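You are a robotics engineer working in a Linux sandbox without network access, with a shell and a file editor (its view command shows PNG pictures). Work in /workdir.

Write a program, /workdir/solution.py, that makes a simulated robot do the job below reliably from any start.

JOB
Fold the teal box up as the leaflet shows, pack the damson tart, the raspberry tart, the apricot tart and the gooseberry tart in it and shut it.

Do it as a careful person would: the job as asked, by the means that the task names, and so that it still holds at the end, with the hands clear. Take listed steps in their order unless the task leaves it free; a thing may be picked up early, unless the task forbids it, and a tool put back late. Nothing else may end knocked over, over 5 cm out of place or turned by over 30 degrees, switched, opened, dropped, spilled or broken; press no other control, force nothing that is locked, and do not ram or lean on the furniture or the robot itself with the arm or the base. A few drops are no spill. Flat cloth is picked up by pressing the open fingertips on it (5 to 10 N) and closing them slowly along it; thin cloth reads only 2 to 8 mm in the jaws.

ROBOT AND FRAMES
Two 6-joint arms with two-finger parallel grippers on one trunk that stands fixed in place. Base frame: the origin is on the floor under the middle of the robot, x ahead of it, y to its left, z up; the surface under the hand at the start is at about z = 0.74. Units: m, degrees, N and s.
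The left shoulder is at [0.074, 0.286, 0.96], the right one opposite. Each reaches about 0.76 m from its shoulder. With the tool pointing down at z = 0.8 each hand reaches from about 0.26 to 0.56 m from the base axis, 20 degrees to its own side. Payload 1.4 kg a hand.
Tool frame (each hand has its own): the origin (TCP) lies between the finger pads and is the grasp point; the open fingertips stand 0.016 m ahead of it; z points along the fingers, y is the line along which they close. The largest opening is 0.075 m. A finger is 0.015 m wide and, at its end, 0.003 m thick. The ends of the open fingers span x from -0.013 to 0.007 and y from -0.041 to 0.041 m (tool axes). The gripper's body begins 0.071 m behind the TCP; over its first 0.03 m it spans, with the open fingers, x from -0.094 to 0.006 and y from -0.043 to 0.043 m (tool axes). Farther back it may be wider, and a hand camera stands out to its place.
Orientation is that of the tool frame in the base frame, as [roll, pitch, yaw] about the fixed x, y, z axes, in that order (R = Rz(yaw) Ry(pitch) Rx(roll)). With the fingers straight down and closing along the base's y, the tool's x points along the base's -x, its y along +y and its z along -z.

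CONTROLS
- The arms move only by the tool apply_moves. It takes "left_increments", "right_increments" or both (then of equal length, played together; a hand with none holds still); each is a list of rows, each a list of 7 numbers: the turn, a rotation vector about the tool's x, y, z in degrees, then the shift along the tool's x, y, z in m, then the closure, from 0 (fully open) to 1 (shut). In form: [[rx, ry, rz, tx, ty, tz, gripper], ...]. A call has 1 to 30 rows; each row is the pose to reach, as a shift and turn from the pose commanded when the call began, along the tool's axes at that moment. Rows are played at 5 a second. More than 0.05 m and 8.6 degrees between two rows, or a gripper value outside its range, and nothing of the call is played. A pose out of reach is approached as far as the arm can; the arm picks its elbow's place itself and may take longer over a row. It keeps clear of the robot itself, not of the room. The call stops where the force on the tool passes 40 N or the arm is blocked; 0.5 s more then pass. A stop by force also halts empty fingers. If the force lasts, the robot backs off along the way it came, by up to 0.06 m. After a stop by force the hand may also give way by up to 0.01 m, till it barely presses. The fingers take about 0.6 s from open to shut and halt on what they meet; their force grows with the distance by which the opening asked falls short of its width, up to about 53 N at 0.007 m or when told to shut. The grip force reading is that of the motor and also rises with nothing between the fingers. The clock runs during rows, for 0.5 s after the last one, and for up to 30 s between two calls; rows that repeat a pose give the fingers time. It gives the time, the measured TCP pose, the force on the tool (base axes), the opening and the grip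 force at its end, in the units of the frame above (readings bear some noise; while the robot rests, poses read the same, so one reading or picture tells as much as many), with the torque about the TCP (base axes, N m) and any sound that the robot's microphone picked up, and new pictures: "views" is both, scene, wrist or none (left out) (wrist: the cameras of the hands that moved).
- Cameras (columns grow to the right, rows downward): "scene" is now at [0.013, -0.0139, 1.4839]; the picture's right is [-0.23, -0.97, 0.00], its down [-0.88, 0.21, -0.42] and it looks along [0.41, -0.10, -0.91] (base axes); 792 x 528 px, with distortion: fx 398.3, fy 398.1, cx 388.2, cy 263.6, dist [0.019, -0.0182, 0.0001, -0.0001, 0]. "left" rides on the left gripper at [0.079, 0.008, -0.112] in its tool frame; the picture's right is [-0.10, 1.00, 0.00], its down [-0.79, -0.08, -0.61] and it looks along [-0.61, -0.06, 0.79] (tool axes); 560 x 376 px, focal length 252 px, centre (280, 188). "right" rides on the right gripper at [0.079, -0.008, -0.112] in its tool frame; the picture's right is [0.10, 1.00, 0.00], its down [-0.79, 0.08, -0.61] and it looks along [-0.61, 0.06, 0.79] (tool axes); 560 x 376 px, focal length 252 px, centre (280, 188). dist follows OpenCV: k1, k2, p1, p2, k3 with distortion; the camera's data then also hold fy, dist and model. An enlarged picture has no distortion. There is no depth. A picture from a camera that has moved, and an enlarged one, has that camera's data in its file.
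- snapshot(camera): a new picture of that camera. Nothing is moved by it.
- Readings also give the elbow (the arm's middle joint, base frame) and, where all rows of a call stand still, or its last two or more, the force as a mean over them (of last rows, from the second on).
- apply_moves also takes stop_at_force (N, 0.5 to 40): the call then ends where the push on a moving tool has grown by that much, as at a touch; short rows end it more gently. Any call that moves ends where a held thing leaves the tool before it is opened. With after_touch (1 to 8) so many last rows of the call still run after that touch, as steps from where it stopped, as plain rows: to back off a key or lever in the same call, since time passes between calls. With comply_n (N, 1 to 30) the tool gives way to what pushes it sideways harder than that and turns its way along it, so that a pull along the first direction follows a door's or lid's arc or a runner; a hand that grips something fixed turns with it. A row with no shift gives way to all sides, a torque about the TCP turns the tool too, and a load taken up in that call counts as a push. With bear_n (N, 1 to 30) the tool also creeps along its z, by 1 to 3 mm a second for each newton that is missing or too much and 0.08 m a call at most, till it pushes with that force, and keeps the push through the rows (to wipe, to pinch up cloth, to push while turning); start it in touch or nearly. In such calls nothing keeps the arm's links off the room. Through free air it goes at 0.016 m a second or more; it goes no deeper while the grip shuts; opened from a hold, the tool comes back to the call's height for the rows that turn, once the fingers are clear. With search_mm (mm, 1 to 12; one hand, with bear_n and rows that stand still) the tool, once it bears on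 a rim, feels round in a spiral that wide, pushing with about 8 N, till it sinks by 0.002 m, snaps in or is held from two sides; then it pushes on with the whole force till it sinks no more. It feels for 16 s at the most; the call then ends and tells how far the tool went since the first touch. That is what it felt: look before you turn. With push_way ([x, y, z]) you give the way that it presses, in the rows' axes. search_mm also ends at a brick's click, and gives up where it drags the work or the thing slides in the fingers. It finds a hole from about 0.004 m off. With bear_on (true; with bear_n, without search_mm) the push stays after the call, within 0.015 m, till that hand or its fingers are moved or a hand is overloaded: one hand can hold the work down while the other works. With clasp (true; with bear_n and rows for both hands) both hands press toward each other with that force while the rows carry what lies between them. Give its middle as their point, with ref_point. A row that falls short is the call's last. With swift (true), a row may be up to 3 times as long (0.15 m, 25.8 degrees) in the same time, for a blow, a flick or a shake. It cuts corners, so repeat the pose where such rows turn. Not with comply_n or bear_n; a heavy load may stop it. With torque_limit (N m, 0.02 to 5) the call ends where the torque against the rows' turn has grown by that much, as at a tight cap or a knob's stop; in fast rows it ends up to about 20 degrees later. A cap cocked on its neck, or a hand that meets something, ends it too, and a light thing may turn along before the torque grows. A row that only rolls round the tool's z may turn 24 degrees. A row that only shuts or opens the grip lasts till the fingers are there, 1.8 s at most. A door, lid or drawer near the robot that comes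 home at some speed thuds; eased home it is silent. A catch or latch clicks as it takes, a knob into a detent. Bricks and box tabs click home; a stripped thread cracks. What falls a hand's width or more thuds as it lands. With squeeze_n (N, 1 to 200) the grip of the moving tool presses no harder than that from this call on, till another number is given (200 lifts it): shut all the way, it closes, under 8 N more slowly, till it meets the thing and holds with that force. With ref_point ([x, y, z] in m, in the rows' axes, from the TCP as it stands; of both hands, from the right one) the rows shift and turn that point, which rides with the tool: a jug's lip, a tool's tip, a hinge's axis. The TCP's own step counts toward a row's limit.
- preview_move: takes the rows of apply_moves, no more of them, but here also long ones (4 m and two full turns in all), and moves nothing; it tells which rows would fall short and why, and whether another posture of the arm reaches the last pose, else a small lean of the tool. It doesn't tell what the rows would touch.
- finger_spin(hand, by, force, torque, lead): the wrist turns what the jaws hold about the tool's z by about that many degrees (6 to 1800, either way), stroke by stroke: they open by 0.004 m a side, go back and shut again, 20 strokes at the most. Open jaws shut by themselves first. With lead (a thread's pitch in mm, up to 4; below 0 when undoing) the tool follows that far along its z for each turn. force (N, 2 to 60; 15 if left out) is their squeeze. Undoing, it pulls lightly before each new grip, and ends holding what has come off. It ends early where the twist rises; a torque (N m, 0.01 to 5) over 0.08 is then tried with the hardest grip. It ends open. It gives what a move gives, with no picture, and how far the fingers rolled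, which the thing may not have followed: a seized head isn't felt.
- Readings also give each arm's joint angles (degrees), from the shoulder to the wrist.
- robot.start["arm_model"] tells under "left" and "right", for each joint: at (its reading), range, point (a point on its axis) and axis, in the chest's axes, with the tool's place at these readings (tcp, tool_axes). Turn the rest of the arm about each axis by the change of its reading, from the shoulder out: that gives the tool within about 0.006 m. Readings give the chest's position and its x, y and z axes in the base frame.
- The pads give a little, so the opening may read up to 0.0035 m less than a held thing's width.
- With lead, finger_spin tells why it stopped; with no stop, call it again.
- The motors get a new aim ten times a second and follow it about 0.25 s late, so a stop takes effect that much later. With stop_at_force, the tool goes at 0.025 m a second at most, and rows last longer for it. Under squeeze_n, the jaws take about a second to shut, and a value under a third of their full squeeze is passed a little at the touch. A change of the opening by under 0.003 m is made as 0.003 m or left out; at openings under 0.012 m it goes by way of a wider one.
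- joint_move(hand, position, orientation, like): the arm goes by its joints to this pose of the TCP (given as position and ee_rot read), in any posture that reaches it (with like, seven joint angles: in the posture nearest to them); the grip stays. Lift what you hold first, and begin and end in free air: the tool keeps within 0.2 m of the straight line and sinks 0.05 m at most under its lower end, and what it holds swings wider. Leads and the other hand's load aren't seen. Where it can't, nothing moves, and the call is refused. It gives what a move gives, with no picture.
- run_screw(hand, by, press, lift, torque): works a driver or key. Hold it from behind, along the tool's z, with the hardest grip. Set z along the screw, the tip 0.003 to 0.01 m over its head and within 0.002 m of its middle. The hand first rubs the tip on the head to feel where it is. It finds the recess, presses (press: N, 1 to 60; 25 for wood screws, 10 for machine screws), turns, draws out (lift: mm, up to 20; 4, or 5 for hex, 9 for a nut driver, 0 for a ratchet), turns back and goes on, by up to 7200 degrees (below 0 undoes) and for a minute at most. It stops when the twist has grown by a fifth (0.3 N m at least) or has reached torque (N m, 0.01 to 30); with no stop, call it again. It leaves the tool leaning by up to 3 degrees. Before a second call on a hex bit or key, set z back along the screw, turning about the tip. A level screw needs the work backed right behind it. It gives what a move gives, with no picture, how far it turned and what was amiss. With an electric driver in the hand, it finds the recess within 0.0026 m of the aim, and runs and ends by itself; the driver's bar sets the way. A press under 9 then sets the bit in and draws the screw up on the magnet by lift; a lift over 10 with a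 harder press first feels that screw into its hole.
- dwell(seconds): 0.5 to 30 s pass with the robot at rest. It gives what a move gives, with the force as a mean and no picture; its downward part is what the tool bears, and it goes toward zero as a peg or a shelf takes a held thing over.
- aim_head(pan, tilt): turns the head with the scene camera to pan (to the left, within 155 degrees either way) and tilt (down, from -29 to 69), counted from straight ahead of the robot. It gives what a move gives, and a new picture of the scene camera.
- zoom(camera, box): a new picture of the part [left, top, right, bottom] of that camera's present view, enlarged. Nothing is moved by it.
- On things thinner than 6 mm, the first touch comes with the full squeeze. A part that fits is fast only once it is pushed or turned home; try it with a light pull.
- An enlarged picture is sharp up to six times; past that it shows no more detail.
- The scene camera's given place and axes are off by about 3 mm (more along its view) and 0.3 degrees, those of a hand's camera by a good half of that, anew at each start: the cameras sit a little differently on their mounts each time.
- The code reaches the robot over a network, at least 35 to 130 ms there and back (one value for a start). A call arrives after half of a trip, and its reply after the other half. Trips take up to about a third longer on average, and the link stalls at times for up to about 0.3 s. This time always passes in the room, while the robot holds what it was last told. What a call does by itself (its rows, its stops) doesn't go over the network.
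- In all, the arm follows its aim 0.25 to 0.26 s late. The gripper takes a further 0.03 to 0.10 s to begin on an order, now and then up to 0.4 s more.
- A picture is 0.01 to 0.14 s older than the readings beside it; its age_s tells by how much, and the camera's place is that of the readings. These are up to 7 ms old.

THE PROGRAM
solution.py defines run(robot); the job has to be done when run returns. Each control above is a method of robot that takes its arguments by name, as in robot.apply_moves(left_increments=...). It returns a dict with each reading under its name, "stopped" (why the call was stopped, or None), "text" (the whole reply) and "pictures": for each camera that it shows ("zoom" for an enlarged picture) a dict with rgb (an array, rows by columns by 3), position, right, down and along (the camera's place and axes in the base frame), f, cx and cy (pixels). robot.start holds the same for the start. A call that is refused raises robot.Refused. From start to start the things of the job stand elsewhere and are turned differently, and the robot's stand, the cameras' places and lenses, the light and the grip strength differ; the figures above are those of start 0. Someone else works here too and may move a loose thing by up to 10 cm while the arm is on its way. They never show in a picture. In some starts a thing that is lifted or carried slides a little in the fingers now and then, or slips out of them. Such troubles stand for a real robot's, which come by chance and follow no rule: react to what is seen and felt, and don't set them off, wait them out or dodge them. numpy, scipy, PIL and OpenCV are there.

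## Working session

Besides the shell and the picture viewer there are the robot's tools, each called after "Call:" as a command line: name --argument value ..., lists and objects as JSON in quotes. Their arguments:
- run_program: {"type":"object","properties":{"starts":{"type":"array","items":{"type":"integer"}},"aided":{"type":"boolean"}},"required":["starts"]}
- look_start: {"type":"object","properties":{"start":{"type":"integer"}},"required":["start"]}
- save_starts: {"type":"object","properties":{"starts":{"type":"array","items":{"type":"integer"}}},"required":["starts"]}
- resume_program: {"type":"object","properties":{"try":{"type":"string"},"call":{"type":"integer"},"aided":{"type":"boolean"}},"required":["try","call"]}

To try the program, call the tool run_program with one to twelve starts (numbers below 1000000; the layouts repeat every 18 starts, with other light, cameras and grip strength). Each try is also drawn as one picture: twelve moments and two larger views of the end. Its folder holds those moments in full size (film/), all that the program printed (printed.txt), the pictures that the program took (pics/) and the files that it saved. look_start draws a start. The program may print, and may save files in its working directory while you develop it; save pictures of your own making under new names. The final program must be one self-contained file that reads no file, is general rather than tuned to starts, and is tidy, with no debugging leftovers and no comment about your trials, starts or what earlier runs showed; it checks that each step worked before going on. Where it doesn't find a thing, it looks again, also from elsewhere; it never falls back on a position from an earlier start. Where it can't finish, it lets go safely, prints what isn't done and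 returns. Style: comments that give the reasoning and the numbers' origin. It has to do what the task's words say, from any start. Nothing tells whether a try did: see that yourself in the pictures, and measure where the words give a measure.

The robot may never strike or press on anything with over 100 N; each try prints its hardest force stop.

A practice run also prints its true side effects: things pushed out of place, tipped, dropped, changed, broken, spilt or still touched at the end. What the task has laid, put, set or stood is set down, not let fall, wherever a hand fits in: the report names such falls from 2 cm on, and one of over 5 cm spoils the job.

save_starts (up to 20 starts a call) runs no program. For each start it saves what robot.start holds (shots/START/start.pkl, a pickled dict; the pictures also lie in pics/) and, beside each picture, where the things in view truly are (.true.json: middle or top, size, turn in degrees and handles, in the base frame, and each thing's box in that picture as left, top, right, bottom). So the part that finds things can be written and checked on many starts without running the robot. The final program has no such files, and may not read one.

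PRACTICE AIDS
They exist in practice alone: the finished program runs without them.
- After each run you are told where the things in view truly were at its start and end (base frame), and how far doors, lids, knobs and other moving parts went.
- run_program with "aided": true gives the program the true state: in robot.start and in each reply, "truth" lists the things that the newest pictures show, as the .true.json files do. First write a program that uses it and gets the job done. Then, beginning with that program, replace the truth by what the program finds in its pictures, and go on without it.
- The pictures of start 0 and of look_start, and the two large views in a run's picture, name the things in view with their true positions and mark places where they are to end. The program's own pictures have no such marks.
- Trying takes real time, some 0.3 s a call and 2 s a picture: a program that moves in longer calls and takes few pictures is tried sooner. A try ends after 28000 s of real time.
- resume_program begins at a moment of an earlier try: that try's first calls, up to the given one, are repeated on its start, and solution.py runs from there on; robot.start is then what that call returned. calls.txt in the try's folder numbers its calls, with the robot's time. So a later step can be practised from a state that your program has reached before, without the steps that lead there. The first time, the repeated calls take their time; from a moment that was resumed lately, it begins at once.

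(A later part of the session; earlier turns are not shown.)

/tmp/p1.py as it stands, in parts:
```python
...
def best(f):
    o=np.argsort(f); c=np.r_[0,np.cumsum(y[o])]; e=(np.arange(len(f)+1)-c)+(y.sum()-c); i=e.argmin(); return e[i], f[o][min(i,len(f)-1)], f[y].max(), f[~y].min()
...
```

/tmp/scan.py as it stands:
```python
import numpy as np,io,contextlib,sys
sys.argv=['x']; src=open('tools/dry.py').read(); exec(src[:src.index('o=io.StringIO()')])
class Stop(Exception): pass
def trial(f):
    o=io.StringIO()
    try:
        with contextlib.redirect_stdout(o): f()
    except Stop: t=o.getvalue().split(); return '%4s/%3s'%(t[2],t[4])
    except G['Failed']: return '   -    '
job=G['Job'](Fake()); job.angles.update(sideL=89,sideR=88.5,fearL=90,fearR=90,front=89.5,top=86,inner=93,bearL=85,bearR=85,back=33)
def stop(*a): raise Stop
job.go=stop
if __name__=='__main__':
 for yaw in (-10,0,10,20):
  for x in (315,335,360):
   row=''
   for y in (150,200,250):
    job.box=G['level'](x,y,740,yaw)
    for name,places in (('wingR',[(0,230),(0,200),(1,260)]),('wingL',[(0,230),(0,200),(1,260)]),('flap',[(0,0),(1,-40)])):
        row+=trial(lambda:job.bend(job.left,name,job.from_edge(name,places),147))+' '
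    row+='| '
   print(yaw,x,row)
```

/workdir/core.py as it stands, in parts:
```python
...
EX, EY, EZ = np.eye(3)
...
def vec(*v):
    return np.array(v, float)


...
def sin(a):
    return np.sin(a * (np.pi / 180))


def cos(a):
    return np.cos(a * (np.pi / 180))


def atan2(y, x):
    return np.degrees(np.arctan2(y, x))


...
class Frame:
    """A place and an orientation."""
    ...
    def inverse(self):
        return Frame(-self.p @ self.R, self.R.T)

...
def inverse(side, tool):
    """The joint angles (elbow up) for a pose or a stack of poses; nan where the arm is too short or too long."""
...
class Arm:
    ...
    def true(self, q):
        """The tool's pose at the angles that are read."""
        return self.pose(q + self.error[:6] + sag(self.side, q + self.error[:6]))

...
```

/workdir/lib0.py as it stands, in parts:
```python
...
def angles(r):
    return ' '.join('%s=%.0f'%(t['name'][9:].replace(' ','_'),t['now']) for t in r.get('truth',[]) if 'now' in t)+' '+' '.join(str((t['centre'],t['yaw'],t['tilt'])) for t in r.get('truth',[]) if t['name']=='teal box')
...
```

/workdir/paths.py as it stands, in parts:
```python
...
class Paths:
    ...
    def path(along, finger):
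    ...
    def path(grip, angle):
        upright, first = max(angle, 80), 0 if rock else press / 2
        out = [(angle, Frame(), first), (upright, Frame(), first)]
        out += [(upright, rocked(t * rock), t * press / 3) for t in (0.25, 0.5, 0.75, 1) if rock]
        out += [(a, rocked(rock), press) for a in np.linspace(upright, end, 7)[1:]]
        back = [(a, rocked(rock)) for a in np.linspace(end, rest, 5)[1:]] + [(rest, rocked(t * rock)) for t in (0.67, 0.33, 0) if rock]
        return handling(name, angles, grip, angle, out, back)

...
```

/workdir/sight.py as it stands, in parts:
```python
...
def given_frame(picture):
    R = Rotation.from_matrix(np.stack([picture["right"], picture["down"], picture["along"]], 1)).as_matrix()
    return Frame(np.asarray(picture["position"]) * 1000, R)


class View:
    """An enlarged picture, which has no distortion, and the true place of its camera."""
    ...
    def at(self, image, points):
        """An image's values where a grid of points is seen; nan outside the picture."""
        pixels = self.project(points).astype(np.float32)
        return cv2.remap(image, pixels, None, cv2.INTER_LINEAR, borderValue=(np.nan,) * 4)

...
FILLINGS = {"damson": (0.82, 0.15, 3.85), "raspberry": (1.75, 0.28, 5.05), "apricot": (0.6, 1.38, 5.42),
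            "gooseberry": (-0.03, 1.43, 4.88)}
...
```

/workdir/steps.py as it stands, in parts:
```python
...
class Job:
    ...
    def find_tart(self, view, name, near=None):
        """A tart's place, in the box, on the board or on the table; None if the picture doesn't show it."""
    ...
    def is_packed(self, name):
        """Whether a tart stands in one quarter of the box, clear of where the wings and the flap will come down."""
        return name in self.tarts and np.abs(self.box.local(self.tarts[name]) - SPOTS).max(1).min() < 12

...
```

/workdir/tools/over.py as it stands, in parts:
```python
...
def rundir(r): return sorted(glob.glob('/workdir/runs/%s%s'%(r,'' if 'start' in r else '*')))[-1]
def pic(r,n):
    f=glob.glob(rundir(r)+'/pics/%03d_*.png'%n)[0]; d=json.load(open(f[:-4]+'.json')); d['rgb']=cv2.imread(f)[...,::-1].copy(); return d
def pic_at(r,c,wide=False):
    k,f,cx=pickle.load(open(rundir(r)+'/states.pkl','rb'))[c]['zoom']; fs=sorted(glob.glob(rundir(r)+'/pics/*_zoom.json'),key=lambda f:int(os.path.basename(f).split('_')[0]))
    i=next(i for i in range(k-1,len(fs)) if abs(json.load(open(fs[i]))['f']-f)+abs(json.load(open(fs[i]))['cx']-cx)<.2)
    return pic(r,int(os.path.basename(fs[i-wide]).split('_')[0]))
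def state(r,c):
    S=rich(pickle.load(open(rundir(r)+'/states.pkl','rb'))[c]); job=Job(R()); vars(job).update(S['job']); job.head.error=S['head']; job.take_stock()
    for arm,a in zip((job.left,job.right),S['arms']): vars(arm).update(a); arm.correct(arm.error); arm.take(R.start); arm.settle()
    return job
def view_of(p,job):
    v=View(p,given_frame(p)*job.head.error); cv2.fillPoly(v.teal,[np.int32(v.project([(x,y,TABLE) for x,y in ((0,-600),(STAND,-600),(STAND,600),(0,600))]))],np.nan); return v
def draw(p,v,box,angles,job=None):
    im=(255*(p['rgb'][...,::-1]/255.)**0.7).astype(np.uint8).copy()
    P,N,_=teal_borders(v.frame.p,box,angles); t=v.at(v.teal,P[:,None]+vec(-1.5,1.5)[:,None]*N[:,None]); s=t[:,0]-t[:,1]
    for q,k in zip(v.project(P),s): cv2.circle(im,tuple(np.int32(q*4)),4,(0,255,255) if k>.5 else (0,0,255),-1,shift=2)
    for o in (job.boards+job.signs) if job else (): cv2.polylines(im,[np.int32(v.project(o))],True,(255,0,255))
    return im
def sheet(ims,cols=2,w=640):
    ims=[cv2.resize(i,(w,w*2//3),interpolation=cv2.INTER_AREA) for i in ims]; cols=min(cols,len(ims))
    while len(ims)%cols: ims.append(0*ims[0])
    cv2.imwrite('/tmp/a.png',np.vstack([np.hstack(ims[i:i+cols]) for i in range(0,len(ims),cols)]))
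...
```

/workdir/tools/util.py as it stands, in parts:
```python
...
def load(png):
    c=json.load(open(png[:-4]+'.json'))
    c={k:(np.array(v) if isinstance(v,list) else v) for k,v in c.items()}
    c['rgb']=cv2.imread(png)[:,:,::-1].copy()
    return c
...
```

```bash
cd /workdir && cat dev.py && cat tools/over.py && ls runs/079_start1 && ls runs/079_start1/pics | tail -12 && tail -50 runs/079_start1/calls.txt | cut -c1-200
```

```text
# ---------------------------------------------------------------- practice only
import pickle, sys, time, traceback
np.set_printoptions(precision=1, suppress=True, linewidth=200)
NAMES = {'left side':'sideL','right side':'sideR','left front ear':'fearL','right front ear':'fearR','left back ear':'bearL','right back ear':'bearR',
         'front wall':'front','wall top':'top','inner wall':'inner','back wall':'back','lid':'lid','lid flap':'flap','left lid wing':'wingL','right lid wing':'wingR'}
MID = {'base':(0,0,0),'sideL':(-105.6,0,0),'sideR':(105.6,0,0),'fearL':(-106,-112.7,0),'fearR':(106,-112.7,0),'bearL':(-106,110.7,0),'bearR':(106,110.7,0),
       'front':(0,-110.7,0),'top':(0,-138.1,0),'back':(0,110.8,0),'lid':(0,216.5,0),'flap':(0,317.5,0)}
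class Spy:
    """counts the calls and keeps the newest truth"""
    def __init__(self, robot): self.robot, self.calls, self.truth, self.pics = robot, 0, robot.start.get('truth', []), 0; self.start, self.Refused = robot.start, robot.Refused
    def resume(self, calls):
        self.calls = calls; self.start = dict(self.dwell(seconds=.5)); self.start['pictures'] = {h: {'rgb': np.zeros((376, 560, 3))} for h in ('left', 'right')}; return self
    def __getattr__(self, name):
        def call(**k):
            self.calls += 1
            r = getattr(self.robot, name)(**k)
            if r.get('truth'): self.truth = r['truth']
            if name == 'zoom': self.pics += 1; self.zoomed = [self.pics, r['pictures']['zoom']['f'], r['pictures']['zoom']['cx']]
            if r.get('stopped'): say('   STOP #%d %s' % (self.calls, r['stopped'].split(';')[0].split('(the read')[0].replace('stopped in ', '').replace('the force on the tool passed its limit at', 'force')[:120]))
            if 'thud' in r['text'].lower() or 'crack' in r['text'].lower(): say('   SOUND ' + r['text'][-200:])
            return r
        return call
LINES = []
def say(*a): print(*a); LINES.append(' '.join(map(str, a)))
TRUE = dict.fromkeys(PANELS, 0.0)
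def truth(job):
    things = job.rig.robot.truth
    T = {t['name'][9:]: t for t in things if t['name'].startswith('teal box')}
    for k, n in NAMES.items():
        TRUE[n] = T[k]['now'] if k in T else job.angles[n]
    tarts = {t['name'].split()[0]: vec(*t['centre']) * 1000 - 9 * EZ for t in things if t['name'].endswith('tart')}
    F = panel_frames(TRUE); A, B = [], []
    for k, n in list(NAMES.items()) + [('', 'base')]:
        if k in T and n in MID: A.append(F[n](MID[n])[:2]); B.append(np.array(T[k]['centre'][:2]) * 1000)
    if len(A) < 3: return None, TRUE, tarts
    A, B = np.array(A), np.array(B); a, b = A - A.mean(0), B - B.mean(0)
    yaw = atan2((a[:,0]*b[:,1]-a[:,1]*b[:,0]).sum(), (a*b).sum()); c = B.mean(0) - turn(yaw*EZ)[:2,:2] @ A.mean(0)
    return level(*c, 740, yaw), TRUE, tarts
SCORE = [0]
_sight_box = sight_box
def sight_box(*a):
    r = _sight_box(*a); SCORE.append(r[0])
    return r
_find_tart, LOW = find_tart, {}
def find_tart(view, name, middle, reach, cell, table):
    r = _find_tart(view, name, middle, reach, cell, table)
    if cell < 1 and 0.3 < r[1] < min(0.5, LOW.get(name, 1) - 0.03): LOW[name] = r[1]; say('  weak %s %.2f' % (name, r[1]))
    return r
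VERBOSE = [0]; STATES = {}
def save(job):
    state = dict(zoom=job.rig.robot.zoomed, job={k: v for k, v in vars(job).items() if k in ('box', 'angles', 'guesses', 'table', 'boards', 'signs', 'tarts', 'things') or type(v) in (int, float, bool, np.bool_)},
        arms=[{k: getattr(a, k) for k in ('error', 'mount', 'calibrated', 'parked')} for a in (job.left, job.right)], head=job.head.error, clicks=job.rig.clicks)
    def plain(v):
        if isinstance(v, Frame): return ('F', v.p.round(3).tolist(), rotvec(v.R).round(5).tolist())
        if isinstance(v, np.ndarray): return ('A', v.round(3).tolist())
        if isinstance(v, dict): return {k: plain(x) for k, x in v.items() if k != 'things'}
        if isinstance(v, list): return [plain(x) for x in v]
        return v.item() if isinstance(v, np.generic) else v
    STATES[job.rig.robot.calls] = plain(state); pickle.dump(STATES, open('states.pkl', 'wb'))
def restore(job, S):
    def rich(v):
        if isinstance(v, tuple) and v[0] == 'F': return Frame(v[1], turn(v[2]))
        if isinstance(v, tuple) and v[0] == 'A': return np.array(v[1])
        if isinstance(v, dict): return {k: rich(x) for k, x in v.items()}
        return [rich(x) for x in v] if isinstance(v, list) else v
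    S = rich(S); vars(job).update(S['job']); job.head.error = S['head']; job.rig.clicks = S['clicks']; job.take_stock(); job.table = job.table or [vec(243,-470,740),vec(760,740,740)]
    for arm, a in zip((job.left, job.right), S['arms']):
        vars(arm).update(a); arm.correct(arm.error); arm.take(job.rig.reply); arm.settle(); arm.way.opening = 0 if arm.opening < 2 else arm.opening; job.rig.sync(arm)
def watch(job):
    look, move, choose, arrange, shift = job.look, job.rig.move, job.choose, job.arrange, job.shift
    shown = dict(job.angles)
    def looked():
        del SCORE[:]; look(); box, T, tarts = truth(job); save(job)
        s = '#%d s%.0f%s (%.0f %.0f %.0f)' % (job.rig.robot.calls, 100 * max(SCORE), '!' * ((len(SCORE) - 1) // 3), *job.box.p[:2], job.box.yaw)
        for k, v in job.angles.items():
            if (abs(v - shown[k]) > 3.5 and not (k != 'front' and v == LOCKED.get(k))) or (box and abs(v - T[k]) > 4 and k not in ('top', 'inner')): s += ' %s=%.0f' % (k, v) + ('(%.0f)' % T[k] if box and abs(T[k] - v) > 2 else ''); shown[k] = v
        for k in FILLINGS:
            if job.angles['lid'] > 80: pass
            elif k not in job.tarts: s += ' no-' + k
            elif k in tarts and np.abs(job.tarts[k] - tarts[k]).max() > 11: s += ' %s off %s' % (k, job.tarts[k] - tarts[k])
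            elif job.is_packed(k) and k not in shown: s += ' %s at %s' % (k, job.box.local(job.tarts[k])[:2]); shown[k] = 1
        if len(job.boards) != 1 or len(job.signs) != 1: s += ' boards %d signs %d' % (len(job.boards), len(job.signs))
        say(s + (' clicks %d' % job.rig.clicks if job.rig.clicks != shown.get('c', 0) else '')); shown['c'] = job.rig.clicks
    def arranged(*a, **k):
        t = time.time(); plans = arrange(*a, **k); say('  %s %s' % (sys._getframe(1).f_code.co_name, ' '.join('%s%.0f' % (p.arm.name[0], p.merit) for p in plans))); return plans
    def shifted(goal): say('  ->(%.0f %.0f %.0f)' % (*goal.p[:2], goal.yaw)); shift(goal)
    def traced(arm, ways, *a, **k):
        stop = move(arm, ways, *a, **k)
        f = sys._getframe(1)
        while f.f_code.co_name in ('jaws', 'reach'): f = f.f_back
        if VERBOSE[0] and job.box and f.f_code.co_name != 'travel':
            w = arm.way; at = job.box.local(arm.tool(w.at)); e = at - job.box.local(w.tool(w.at)); old = dict(TRUE); T = truth(job)[1]
            print('    %s:%s at' % (f.f_code.co_name, arm.name[0]), at, 'e', e, 'F', (arm.force @ job.box.R).round(), 'o%.1f g%.0f' % (arm.opening, arm.grip),
                  ' '.join('%s=%.0f' % (k, v) for k, v in T.items() if abs(v - old[k]) > 1), 'CLICK' if 'click' in job.rig.reply['text'].lower() else '')
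        return stop
    job.look, job.rig.move, job.arrange, job.shift = looked, traced, arranged, shifted
def run(robot):
    job = Job(Spy(robot).resume(CALL) if STATE else Spy(robot)); watch(job); t = time.time()
    try:
        if STATE: restore(job, STATE)
        main(job)
    except Exception: say(traceback.format_exc()[-700:] if sys.exc_info()[0] is not Failed else 'FAILED %s' % sys.exc_info()[1])
    print('END calls %d real %.0fs' % (job.rig.robot.calls, time.time() - t)); print('\n' * 3000 + LINES[-1][-100:])
TAIL = 2
def do(job, first=0, last=99):
    for what, done, *act in job.steps()[first:last]:
        if not done(): say('==', act[1] if len(act) > 1 and isinstance(act[1], str) else what)
        job.until(what, done, *act)
def probe(job, arm, tag=''):
    """the true fingertips, from the hand's camera"""
    job.rig.wait(.5); view = View(job.rig.zoom(arm.name, (0, 0), (560, 376)), arm.tool * arm.mount)
    view.teal[hand_shadow(view, arm.mount, arm.opening)] = np.nan
    seen = fit_box(view, job.box, job.angles, (12, 8, 5, 3, 2, 1.5, 1.5), vec(30, 30, 15, 4, 4, 4))[0]
    f = lambda box, tool: '%s %s' % tuple(box.local(tool(fingertip(s, arm.opening))) for s in (1, -1))
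    print('  probe', tag, 'cam', f(seen, arm.tool), 'read', f(job.box, arm.tool), 'plan', f(job.box, arm.way.tool), 'o%.1f' % arm.opening, border_score(view, seen, job.angles))
def snap(job, lo=(-90,-110,0), hi=(90,110,130)):
    job.head.view(job.box(np.array(list(itertools.product(*zip(lo, hi))), float)), 5)
    print('      ', ' '.join('%s=%.0f' % (NAMES[t['name'][9:]], t['now']) for t in job.rig.robot.truth if 'now' in t and NAMES[t['name'][9:]] in family('back')))
# usage: over.py RUN call[w] ...   draws the state of that call on the picture -> /tmp/a.png
exec(open('/workdir/tools/env.py').read())
def rundir(r): return sorted(glob.glob('/workdir/runs/%s%s'%(r,'' if 'start' in r else '*')))[-1]
def pic(r,n):
    f=glob.glob(rundir(r)+'/pics/%03d_*.png'%n)[0]; d=json.load(open(f[:-4]+'.json')); d['rgb']=cv2.imread(f)[...,::-1].copy(); return d
def pic_at(r,c,wide=False):
    k,f,cx=pickle.load(open(rundir(r)+'/states.pkl','rb'))[c]['zoom']; fs=sorted(glob.glob(rundir(r)+'/pics/*_zoom.json'),key=lambda f:int(os.path.basename(f).split('_')[0]))
    i=next(i for i in range(k-1,len(fs)) if abs(json.load(open(fs[i]))['f']-f)+abs(json.load(open(fs[i]))['cx']-cx)<.2)
    return pic(r,int(os.path.basename(fs[i-wide]).split('_')[0]))
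def state(r,c):
    S=rich(pickle.load(open(rundir(r)+'/states.pkl','rb'))[c]); job=Job(R()); vars(job).update(S['job']); job.head.error=S['head']; job.take_stock()
    for arm,a in zip((job.left,job.right),S['arms']): vars(arm).update(a); arm.correct(arm.error); arm.take(R.start); arm.settle()
    return job
def view_of(p,job):
    v=View(p,given_frame(p)*job.head.error); cv2.fillPoly(v.teal,[np.int32(v.project([(x,y,TABLE) for x,y in ((0,-600),(STAND,-600),(STAND,600),(0,600))]))],np.nan); return v
def draw(p,v,box,angles,job=None):
    im=(255*(p['rgb'][...,::-1]/255.)**0.7).astype(np.uint8).copy()
    P,N,_=teal_borders(v.frame.p,box,angles); t=v.at(v.teal,P[:,None]+vec(-1.5,1.5)[:,None]*N[:,None]); s=t[:,0]-t[:,1]
    for q,k in zip(v.project(P),s): cv2.circle(im,tuple(np.int32(q*4)),4,(0,255,255) if k>.5 else (0,0,255),-1,shift=2)
    for o in (job.boards+job.signs) if job else (): cv2.polylines(im,[np.int32(v.project(o))],True,(255,0,255))
    return im
def sheet(ims,cols=2,w=640):
    ims=[cv2.resize(i,(w,w*2//3),interpolation=cv2.INTER_AREA) for i in ims]; cols=min(cols,len(ims))
    while len(ims)%cols: ims.append(0*ims[0])
    cv2.imwrite('/tmp/a.png',np.vstack([np.hstack(ims[i:i+cols]) for i in range(0,len(ims),cols)]))
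if 'LIB' not in globals():
    ims=[]
    for a in sys.argv[2:]:
        c=int(a.rstrip('w')); job=state(sys.argv[1],c); p=pic_at(sys.argv[1],c,a[-1]=='w'); ims.append(draw(p,view_of(p,job),job.box,job.angles,job))
    sheet(ims)
calls.txt
film
film.png
pics
printed.txt
solution.py
states.pkl
700_zoom.json
700_zoom.png
701_zoom.json
701_zoom.png
702_zoom.json
702_zoom.png
703_zoom.json
703_zoom.png
704_zoom.json
704_zoom.png
705_zoom.json
705_zoom.png
597 1586.3 s apply_moves
598 1588.0 s apply_moves
599 1594.7 s apply_moves
600 1596.4 s apply_moves
601 1597.2 s joint_move
602 1597.2 s zoom
603 1597.4 s zoom
604 1606.3 s apply_moves
605 1608.6 s apply_moves
606 1608.7 s zoom
607 1610.3 s apply_moves
608 1612.1 s apply_moves
609 1612.8 s apply_moves
610 1615.4 s apply_moves
611 1616.2 s apply_moves
612 1617.3 s apply_moves
613 1618.3 s apply_moves
614 1624.9 s apply_moves
615 1628.1 s apply_moves
616 1628.8 s joint_move
617 1629.0 s zoom
618 1629.2 s zoom
619 1638.1 s apply_moves
620 1640.9 s apply_moves
621 1640.9 s zoom
622 1644.5 s apply_moves
623 1649.0 s apply_moves
624 1655.6 s apply_moves
625 1657.5 s apply_moves
626 1659.3 s apply_moves
627 1660.7 s apply_moves
628 1662.4 s apply_moves
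629 1666.4 s apply_moves
630 1667.9 s apply_moves
631 1669.2 s apply_moves
632 1681.8 s dwell
633 1683.3 s apply_moves
634 1684.3 s apply_moves
635 1690.9 s apply_moves
636 1692.7 s apply_moves
637 1693.5 s joint_move
638 1700.1 s apply_moves
639 1702.5 s apply_moves
640 1703.2 s joint_move
641 1703.3 s zoom
642 1703.5 s zoom
643 1733.5 s zoom
644 1733.7 s zoom
645 1734.3 s zoom
646 1734.8 s zoom
```

View /workdir/runs/079_start1/film.png

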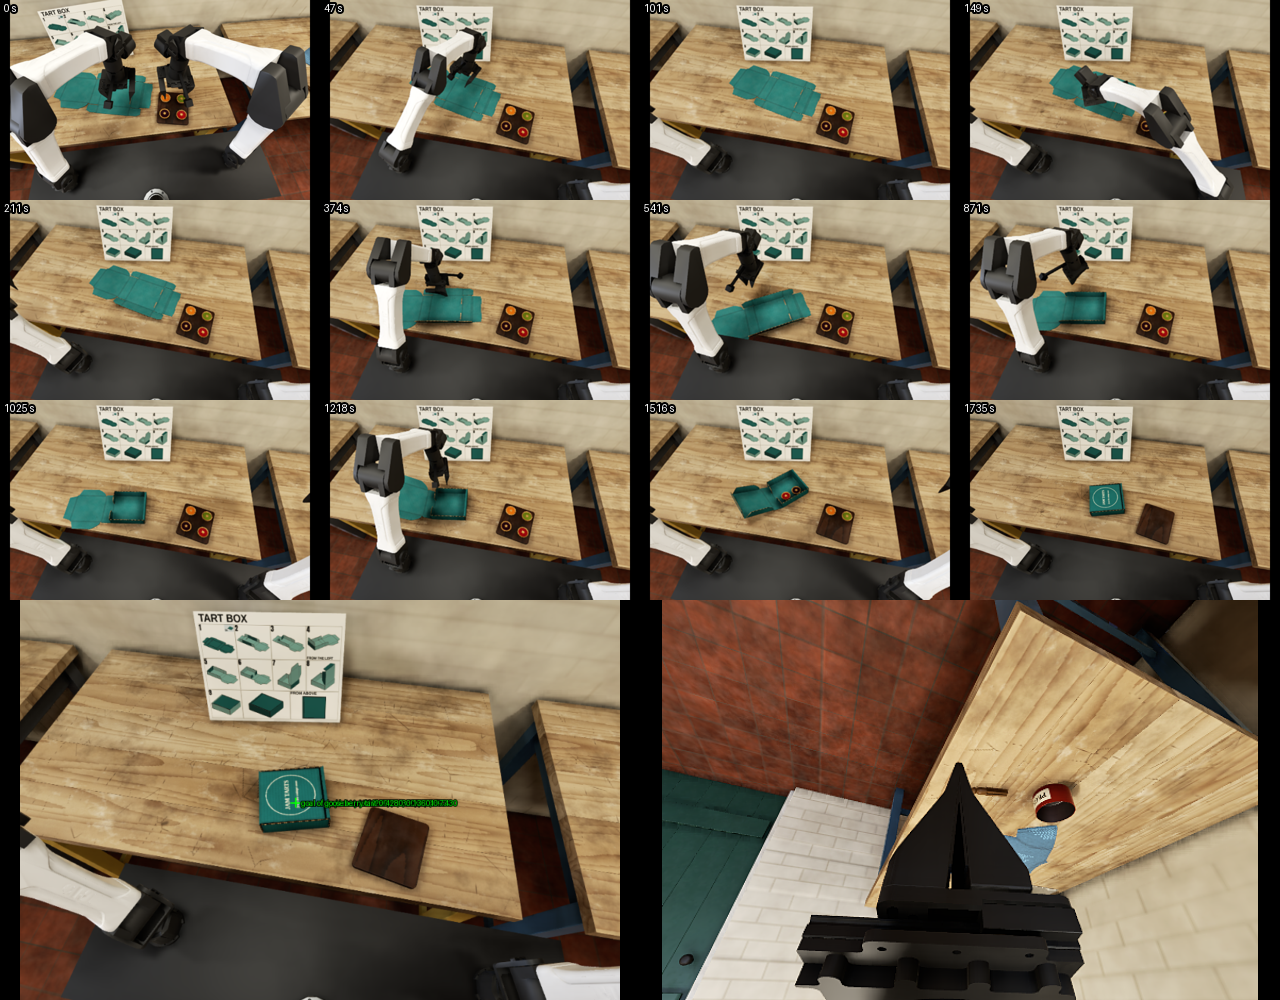

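```bash
cd /workdir && python3 - <<'P'
LIB=1
exec(open('tools/over.py').read())
ims=[]
for r,c in (('079_start1',642),('079_start41',602),('079_start45',603),('079_start50',595)):
    job=state(r,c); p=pic_at(r,c); ims.append(draw(p,view_of(p,job),job.box,job.angles,job)); print(r,{k:round(v) for k,v in job.angles.items()})
sheet(ims)
P
```

```text
079_start1 {'base': 0, 'front': 90, 'top': 86, 'inner': 93, 'back': 89, 'lid': 59, 'flap': 71, 'sideR': 89, 'fearR': 90, 'bearR': 84, 'wingR': 87, 'sideL': 89, 'fearL': 90, 'bearL': 83, 'wingL': 85}
079_start41 {'base': 0, 'front': 90, 'top': 86, 'inner': 93, 'back': 88, 'lid': 93, 'flap': 90, 'sideR': 89, 'fearR': 90, 'bearR': 87, 'wingR': 87, 'sideL': 89, 'fearL': 90, 'bearL': 87, 'wingL': 86}
079_start45 {'base': 0, 'front': 90, 'top': 86, 'inner': 93, 'back': 87, 'lid': 93, 'flap': 90, 'sideR': 89, 'fearR': 90, 'bearR': 87, 'wingR': 85, 'sideL': 89, 'fearL': 90, 'bearL': 86, 'wingL': 85}
079_start50 {'base': 0, 'front': 90, 'top': 86, 'inner': 93, 'back': 87, 'lid': 97, 'flap': 91, 'sideR': 89, 'fearR': 90, 'bearR': 88, 'wingR': 87, 'sideL': 89, 'fearL': 90, 'bearL': 87, 'wingL': 85}
```

View /tmp/a.png

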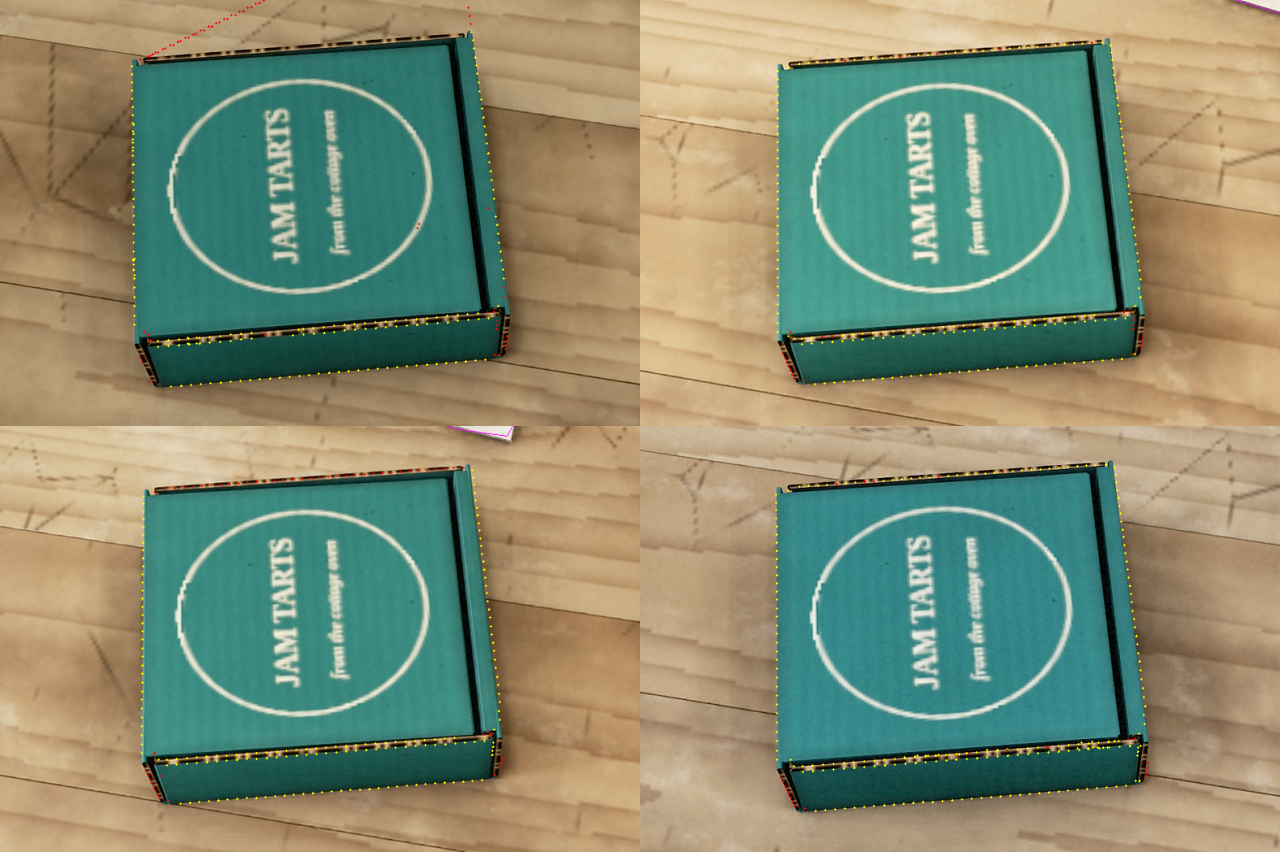

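```bash
cd /workdir && cat tools/env.py | head -60; sed -n 515,527p runs/079_start67/calls.txt; python3 - <<'P'
LIB=1
exec(open('tools/over.py').read())
ims=[]
for r,c,name in (('079_start67',514,'raspberry'),('079_start45',550,'gooseberry'),('079_start50',495,'damson')):
    job=state(r,c)
    k,f,cx=pickle.load(open(rundir(r)+'/states.pkl','rb'))[c]['zoom']; fs=sorted(glob.glob(rundir(r)+'/pics/*_zoom.json'),key=lambda f:int(os.path.basename(f).split('_')[0]))
    i=next(i for i in range(k-1,len(fs)) if abs(json.load(open(fs[i]))['f']-f)+abs(json.load(open(fs[i]))['cx']-cx)<.2)
    p=pic(r,int(os.path.basename(fs[i+1]).split('_')[0])); print(fs[i+1],{k:v for k,v in p.items() if k!='rgb'})
    ims.append(p['rgb'][...,::-1].copy()); print(job.tarts, job.table)
sheet(ims)
P
```

```text
JOB=1
exec(open('/workdir/tools/scan.py').read())
import json,glob
def rich(v):
    if isinstance(v, tuple) and v[0] == 'F': return Frame(v[1], turn(v[2]))
    if isinstance(v, tuple) and v[0] == 'A': return np.array(v[1])
    if isinstance(v, dict): return {k: rich(x) for k, x in v.items()}
    return [rich(x) for x in v] if isinstance(v, list) else v
R.Refused=Failed
def env(n):
    job=Job(R()); T={t['name']:t for t in json.load(open('/workdir/shots/%d/pics/000_scene.true.json'%n))['things']}
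    job.box=L(*LAYOUTS[n]); job.tarts={k:vec(*T[k+' tart']['centre'])*1000-9*EZ for k in FILLINGS}
    c=np.mean(list(job.tarts.values()),0); job.boards=[L(*c[:2],T['damson tart']['yaw'])([(-82,-92,0),(82,-92,0),(82,92,0),(-82,92,0)])]
    job.edge={10:132,12:224}.get(n,job.box(card_points({}))[:,0].min()-30); job.known=False
    for f in glob.glob('/workdir/runs/*/states.pkl'):
        if int(f.split('start')[1].split('/')[0])%18==n:
            S=rich(list(pickle.load(open(f,'rb')).values())[0])['job']; job.edge,job.signs=S['table'][0][0] if 'table' in S else S['edge'],S['signs']; job.known=True; break
    job.table=[vec(job.edge,-470,740),vec(760,740,740)]; job.take_stock(); return job
def why(lot,box,job=None,n=6):
    rg=job.rig if job else rig; things=job.things if job else NONE; out=[]
    for cost,tools,legs in lot.paths:
      for arm in (rg.left,rg.right):
        if arm.name not in lot.hands: continue
        W=[w.on(box) for w in sum(legs,[])]; m=[float(arm.margin(w)) for w in W]; i=int(np.argmin(m))
        if m[i]<-80: out.append((-90,cost,arm.name,'reach',i)); continue
        c=[rg.clearance(arm,w.tool,w.opening,things) for w in W]; f=[cdist(arm.bulk_at(w.tool)[1],w.box(lot.card)).min()-FOREARM_RADIUS for w in W]
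        out.append((round(min(m[i],min(c),min(f)),1),round(cost,1),arm.name,'joint',round(m[i],1),i,arm.joints(W[i]).round(),'clear',round(min(c),1),int(np.argmin(c)),'fore',round(min(f),1)))
    for o in sorted(out,key=lambda o:-o[0])[:n]: print(*o)
515 1440.5 s apply_moves
516 1441.5 s apply_moves
517 1442.6 s dwell
518 1442.7 s zoom
519 1443.6 s apply_moves
520 1444.8 s apply_moves
521 1446.4 s apply_moves
522 1453.1 s apply_moves
523 1454.1 s apply_moves
524 1454.9 s joint_move
525 1455.0 s zoom
526 1455.2 s zoom
527 1464.9 s apply_moves
/workdir/runs/079_start67/pics/574_zoom.json {'position': [0.2584, -0.2868, 0.862], 'right': [-0.3717, 0.9256, -0.072], 'down': [0.2506, 0.1746, 0.9523], 'along': [0.8939, 0.3358, -0.2968], 'f': 251.7, 'cx': 280.0, 'cy': 188.0, 'age_s': 0.125}
{'damson': array([443.6, 180.8, 743. ]), 'raspberry': array([ 372.7, -242. ,  752. ]), 'apricot': array([ 371.3, -366. ,  752. ]), 'gooseberry': array([ 311.3, -308. ,  752. ])} [array([ 216., -536.,  732.]), array([736., 848., 748.])]
/workdir/runs/079_start45/pics/610_zoom.json {'position': [0.4097, -0.2529, 0.913], 'right': [-0.3075, 0.9511, -0.0295], 'down': [0.6091, 0.2206, 0.7618], 'along': [0.7311, 0.2163, -0.6471], 'f': 251.7, 'cx': 280.0, 'cy': 188.0, 'age_s': 0.015}
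{'damson': array([442.9, 180.1, 743. ]), 'raspberry': array([461.6, 114.1, 743. ]), 'apricot': array([378.2, 163.4, 743. ]), 'gooseberry': array([ 507.3, -228.7,  752. ])} [array([ 104., -488.,  732.]), array([736., 896., 748.])]
/workdir/runs/079_start50/pics/551_zoom.json {'position': [0.3613, -0.3618, 0.8631], 'right': [-0.3479, 0.9373, -0.0216], 'down': [0.2563, 0.1172, 0.9594], 'along': [0.9019, 0.3282, -0.281], 'f': 251.7, 'cx': 280.0, 'cy': 188.0, 'age_s': 0.051}
{'damson': array([ 487.3, -315.3,  752. ]), 'raspberry': array([ 548. , -257.3,  752. ]), 'apricot': array([ 425.3, -250. ,  752. ]), 'gooseberry': array([ 486.6, -192. ,  752. ])} [array([ 224., -584.,  732.]), array([736., 804., 748.])]
```

View /tmp/a.png

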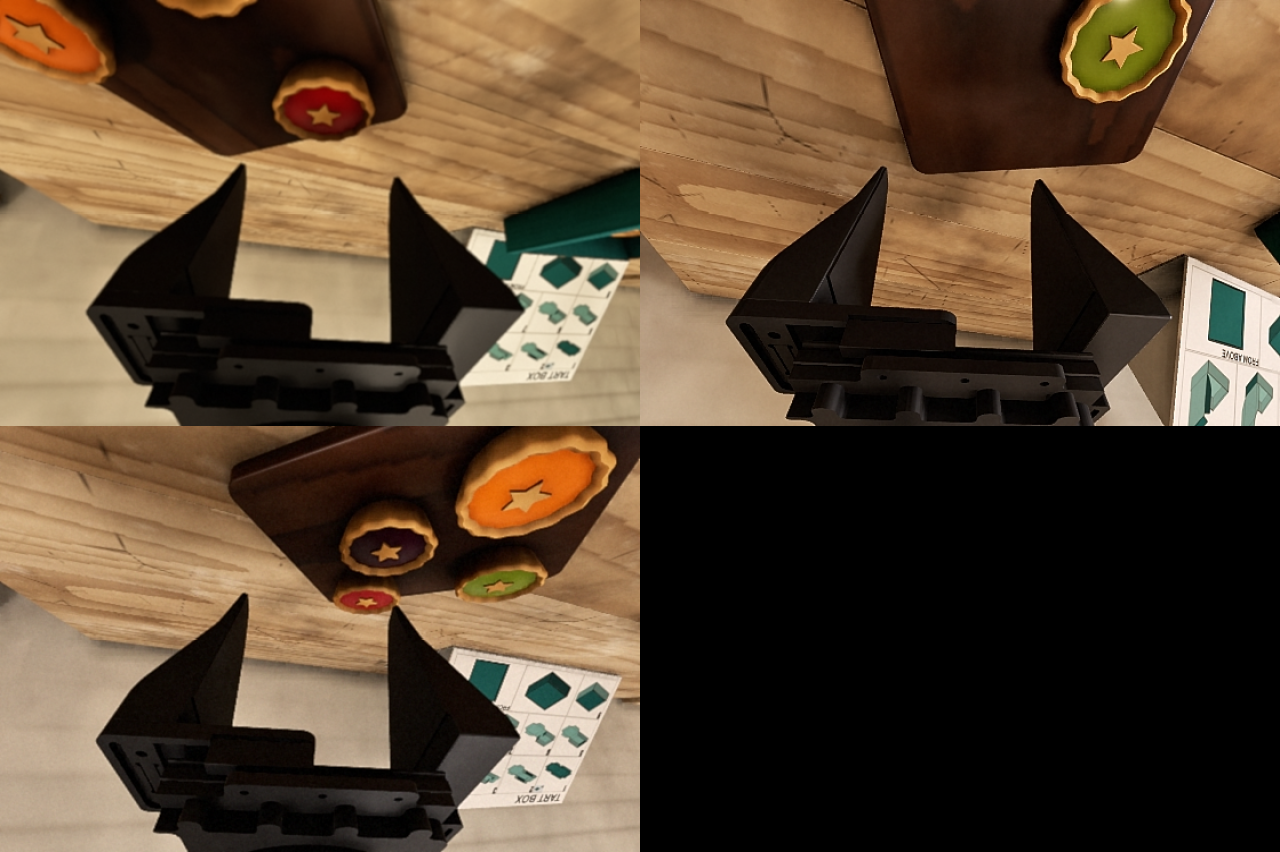

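```bash
cd /workdir && cat > tools/handtarts.py <<'P'
# all hand pictures of tarts: HT = [(run, name, view, expected place, job)]
LIB=1
exec(open('/workdir/tools/over.py').read())
def hand_tarts(runs):
    out=[]
    for d in runs:
        r=os.path.basename(d); S=pickle.load(open(d+'/states.pkl','rb')); fs=sorted(glob.glob(d+'/pics/*_zoom.json'),key=lambda f:int(os.path.basename(f).split('_')[0])); J=[json.load(open(f)) for f in fs]; seen={}
        for c in S:
            a=S[c]['job']['angles']
            if a['flap']<55 or a['lid']>20 or 'zoom' not in S[c]: continue
            k,f,cx=S[c]['zoom']; i=next(i for i in range(k-1,len(fs)) if abs(J[i]['f']-f)+abs(J[i]['cx']-cx)<.2)
            if i+1>=len(J) or J[i+1]['position'][2]>1.2: continue
            job=state(r,c); w=[n for n in FILLINGS if not job.is_packed(n)]
            if not w or w[0] not in job.tarts: continue
            seen[w[0]]=seen.get(w[0],0)+1
            if seen[w[0]]>2: continue
            p=pic(r,int(os.path.basename(fs[i+1]).split('_')[0])); G=given_frame(p); best=None
            for arm in (job.left,job.right):
                s=arm.side; M=given_frame(dict(position=(0.079,0.008*s,-0.112),right=(-0.10*s,0.995,0),down=(-0.789,-0.079*s,-0.609),along=(-0.606,-0.061*s,0.793)))
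                P0=pickle.load(open('/workdir/shots/0/start.pkl','rb')); rd=Frame(vec(*P0[arm.name+'_position'])*1000,Rotation.from_euler('xyz',P0[arm.name+'_ee_rot'],degrees=True).as_matrix()); M=rd.inverse()*given_frame(P0['pictures'][arm.name])
                q=inverse(s,G*M.inverse())
                if np.isnan(q).any(): continue
                T=arm.true(q); e=np.linalg.norm(T((0,0,9))-job.tarts[w[0]]-57*EZ)
                if best is None or e<best[0]: best=(e,T*arm.mount,arm.name)
            out.append((r,w[0],View(p,best[1]),job.tarts[w[0]],job,best[0],best[2]))
    return out
P
python3 - <<'P'
exec(open('/workdir/tools/handtarts.py').read())
HT=hand_tarts(sorted(glob.glob('/workdir/runs/079*')+glob.glob('/workdir/runs/075*')+glob.glob('/workdir/runs/074*')))
ims=[]
for r,name,v,place,job,e,arm in HT:
    p,s=find_tart(v,name,place,30,1.0,job.table); d=v.frame.p-place
    print(r,name,arm,'e%.1f'%e,'elev %.0f'%atan2(d[2]-15,np.hypot(*d[:2])),(p-place)[:2],'%.2f'%s)
    off=np.mgrid[-45:46,-45:46,:1].transpose(1,2,3,0)[:,:,0]*-1.0
    im=cv2.resize(np.uint8(np.nan_to_num(v.at(v.rgb,place+15*EZ+off)))[...,::-1],(160,160)); cv2.putText(im,'%.2f'%s,(2,14),0,.5,(255,255,255)); ims.append(im)
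while len(ims)%8: ims.append(0*ims[0])
cv2.imwrite('/tmp/a.png',np.vstack([np.hstack(ims[i:i+8]) for i in range(0,len(ims),8)]))
P
```

```text
074_start12 damson right e2.4 elev 28 [7. 0.] 0.46
074_start12 raspberry right e0.8 elev 34 [1. 2.] 0.58
074_start12 apricot right e1.6 elev 35 [6. 2.] 0.57
074_start12 gooseberry right e1.6 elev 44 [6. 0.] 0.72
074_start8 damson right e1.0 elev 28 [-1.  2.] 0.57
074_start8 raspberry right e4.8 elev 37 [-1. -1.] 0.48
074_start8 raspberry right e3.4 elev 35 [-1.  2.] 0.35
074_start8 apricot right e4.7 elev 36 [0. 2.] 0.66
074_start8 gooseberry right e3.4 elev 35 [-2.  2.] 0.71
074_start8 gooseberry right e1.7 elev 45 [-3. -5.] 0.50
075_start10 damson right e1.8 elev 35 [6. 0.] 0.62
075_start10 raspberry right e1.7 elev 45 [4. 0.] 0.59
075_start10 apricot right e0.9 elev 35 [5. 2.] 0.60
075_start10 gooseberry right e0.7 elev 55 [ 3. -1.] 0.84
075_start3 damson right e2.6 elev 36 [ 7. -1.] 0.55
075_start38 damson right e1.0 elev 28 [3. 2.] 0.49
075_start38 raspberry right e1.9 elev 35 [ 2. -3.] 0.27
075_start38 apricot right e2.2 elev 35 [0. 1.] 0.71
075_start38 gooseberry right e2.1 elev 45 [ 0. -3.] 0.85
079_start1 damson right e2.2 elev 36 [0. 3.] 0.70
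079_start1 raspberry right e2.0 elev 36 [1. 2.] 0.59
079_start1 apricot left e2.4 elev 46 [ 2. -2.] 0.64
079_start1 gooseberry left e1.8 elev 35 [ 1. -3.] 0.63
079_start41 damson right e1.9 elev 30 [3. 1.] 0.54
079_start41 raspberry right e1.0 elev 37 [4. 0.] 0.50
079_start41 apricot right e1.2 elev 46 [1. 3.] 0.77
079_start41 gooseberry right e1.2 elev 46 [2. 1.] 0.81
079_start45 damson right e1.6 elev 36 [2. 0.] 0.65
079_start45 raspberry right e1.1 elev 35 [ 2. -2.] 0.44
079_start45 apricot right e2.5 elev 46 [ 1. -3.] 0.63
079_start45 gooseberry right e1.0 elev 55 [-55.  56.] 0.16
079_start45 gooseberry right e0.8 elev 55 [ 0. -3.] 0.79
079_start50 damson right e1.8 elev 36 [-5. 35.] 0.63
079_start50 damson right e2.2 elev 35 [ 0. -2.] 0.63
079_start50 raspberry right e1.7 elev 45 [ 0. -3.] 0.55
079_start50 apricot right e1.3 elev 35 [2. 0.] 0.58
079_start50 gooseberry right e0.6 elev 55 [-1. -2.] 0.80
079_start67 damson right e1.2 elev 29 [5. 3.] 0.54
079_start67 raspberry right e0.9 elev 36 [0. 1.] 0.19
079_start67 raspberry right e1.0 elev 36 [-1.  2.] 0.15
```

View /tmp/a.png

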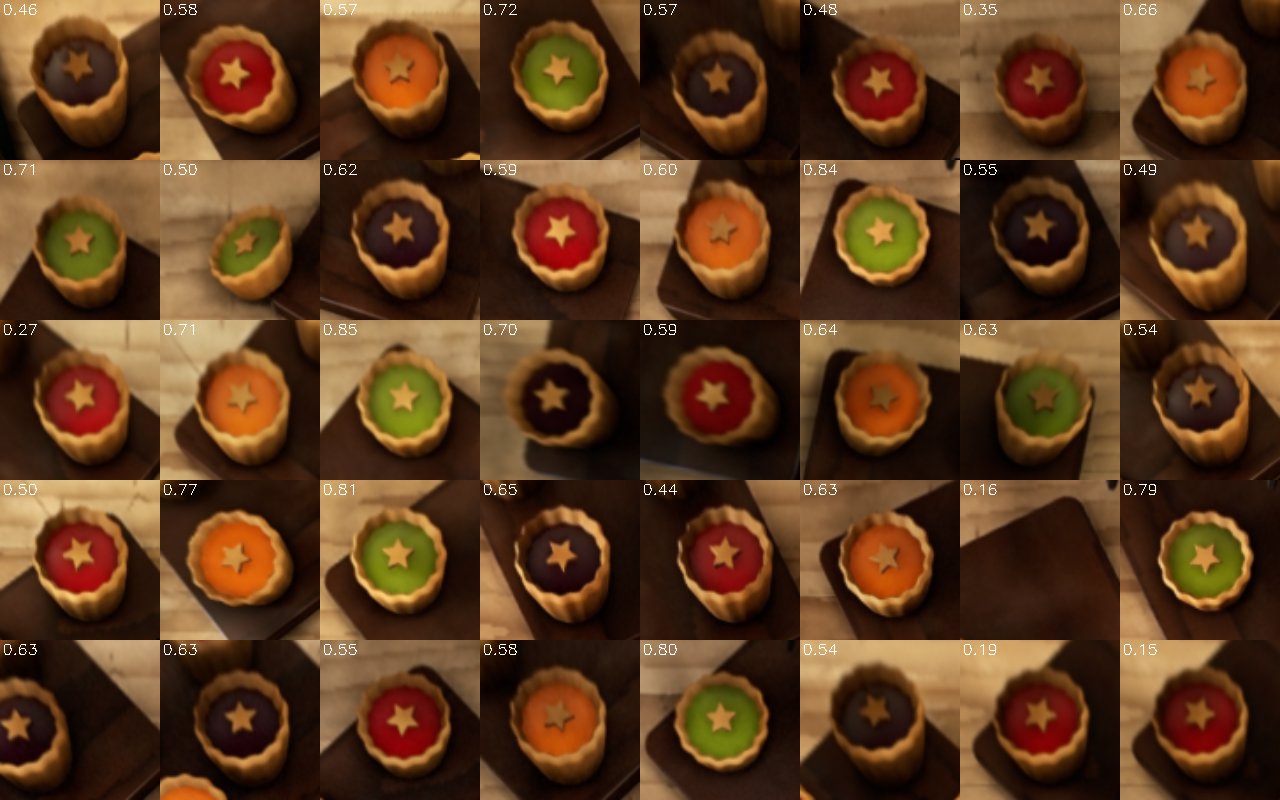

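```bash
cd /workdir && ls tools && python3 - <<'P'
exec(open('/workdir/tools/handtarts.py').read())
HT=hand_tarts(sorted(glob.glob('/workdir/runs/079*')+glob.glob('/workdir/runs/075*')+glob.glob('/workdir/runs/074*')))
for n,c in FILLINGS.items(): r=np.exp(c[2]); g=r/np.exp(c[0]); print(n,np.round(vec(r,g,g/np.exp(c[1]))-12))
for name in FILLINGS:
  for r,nm,v,place,job,e,arm in HT:
    if nm!=name: continue
    p,s=find_tart(v,name,place,30,1.0,job.table)
    if s>0.58: continue
    ring=lambda R:v.at(v.rgb,(p+15*EZ+np.array([[(R*cos(a),R*sin(a),0) for a in range(0,360,90)]])))[0].round()
    print(r[4:],name,'%.2f'%s,*[tuple(map(int,c)) for c in ring(14)],'|',tuple(map(int,ring(1)[0])))
P
```

```text
build.sh
cal.py
crop.py
dry.py
env.py
env0.pkl
fingerfit0.py
flat.py
handtarts.py
last.sh
mont.py
off.py
over.py
p.sh
rect.py
relook.py
scan.py
sim.py
sims.sh
sub.py
util.py
damson [35.  9.  6.]
raspberry [144.  15.   8.]
apricot [214. 112.  19.]
gooseberry [120. 124.  20.]
start12 damson 0.46 (67, 37, 20) (91, 71, 55) (46, 23, 18) (68, 42, 33) | (139, 80, 25)
start8 damson 0.57 (47, 20, 7) (41, 24, 19) (37, 17, 15) (47, 28, 23) | (144, 85, 30)
start3 damson 0.55 (29, 15, 12) (36, 23, 22) (21, 3, 8) (33, 15, 17) | (134, 83, 32)
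start38 damson 0.49 (61, 30, 12) (69, 46, 36) (55, 30, 27) (69, 46, 37) | (168, 103, 37)
start41 damson 0.54 (49, 22, 10) (70, 52, 40) (40, 17, 15) (61, 38, 31) | (149, 88, 32)
start67 damson 0.54 (36, 16, 6) (40, 26, 17) (34, 14, 12) (46, 28, 22) | (110, 61, 15)
start12 raspberry 0.58 (146, 36, 25) (133, 18, 12) (153, 18, 15) (137, 6, 6) | (203, 136, 56)
start8 raspberry 0.48 (94, 15, 10) (105, 22, 17) (133, 12, 11) (125, 17, 15) | (174, 109, 43)
start8 raspberry 0.35 (86, 16, 10) (97, 19, 15) (102, 8, 7) (88, 18, 13) | (145, 91, 34)
start38 raspberry 0.27 (122, 32, 22) (127, 38, 29) (167, 20, 20) (155, 31, 27) | (197, 133, 54)
start41 raspberry 0.50 (119, 26, 17) (142, 50, 42) (168, 15, 15) (151, 32, 26) | (203, 136, 57)
start45 raspberry 0.44 (109, 23, 15) (106, 30, 25) (139, 14, 14) (125, 27, 21) | (182, 114, 48)
start50 raspberry 0.55 (101, 14, 13) (127, 17, 17) (142, 2, 6) (108, 11, 11) | (175, 115, 49)
start67 raspberry 0.19 (83, 18, 11) (89, 18, 13) (131, 4, 4) (118, 13, 11) | (152, 92, 34)
start67 raspberry 0.15 (77, 16, 9) (85, 16, 12) (127, 3, 4) (111, 11, 9) | (140, 85, 33)
start12 apricot 0.57 (161, 68, 18) (179, 80, 26) (222, 102, 12) (192, 86, 25) | (180, 116, 47)
start8 gooseberry 0.50 (117, 83, 24) (105, 86, 20) (119, 109, 22) (85, 77, 13) | (168, 106, 44)
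start45 gooseberry 0.16 (46, 26, 15) (68, 39, 18) (114, 116, 14) (106, 107, 10) | (93, 91, 7)
```

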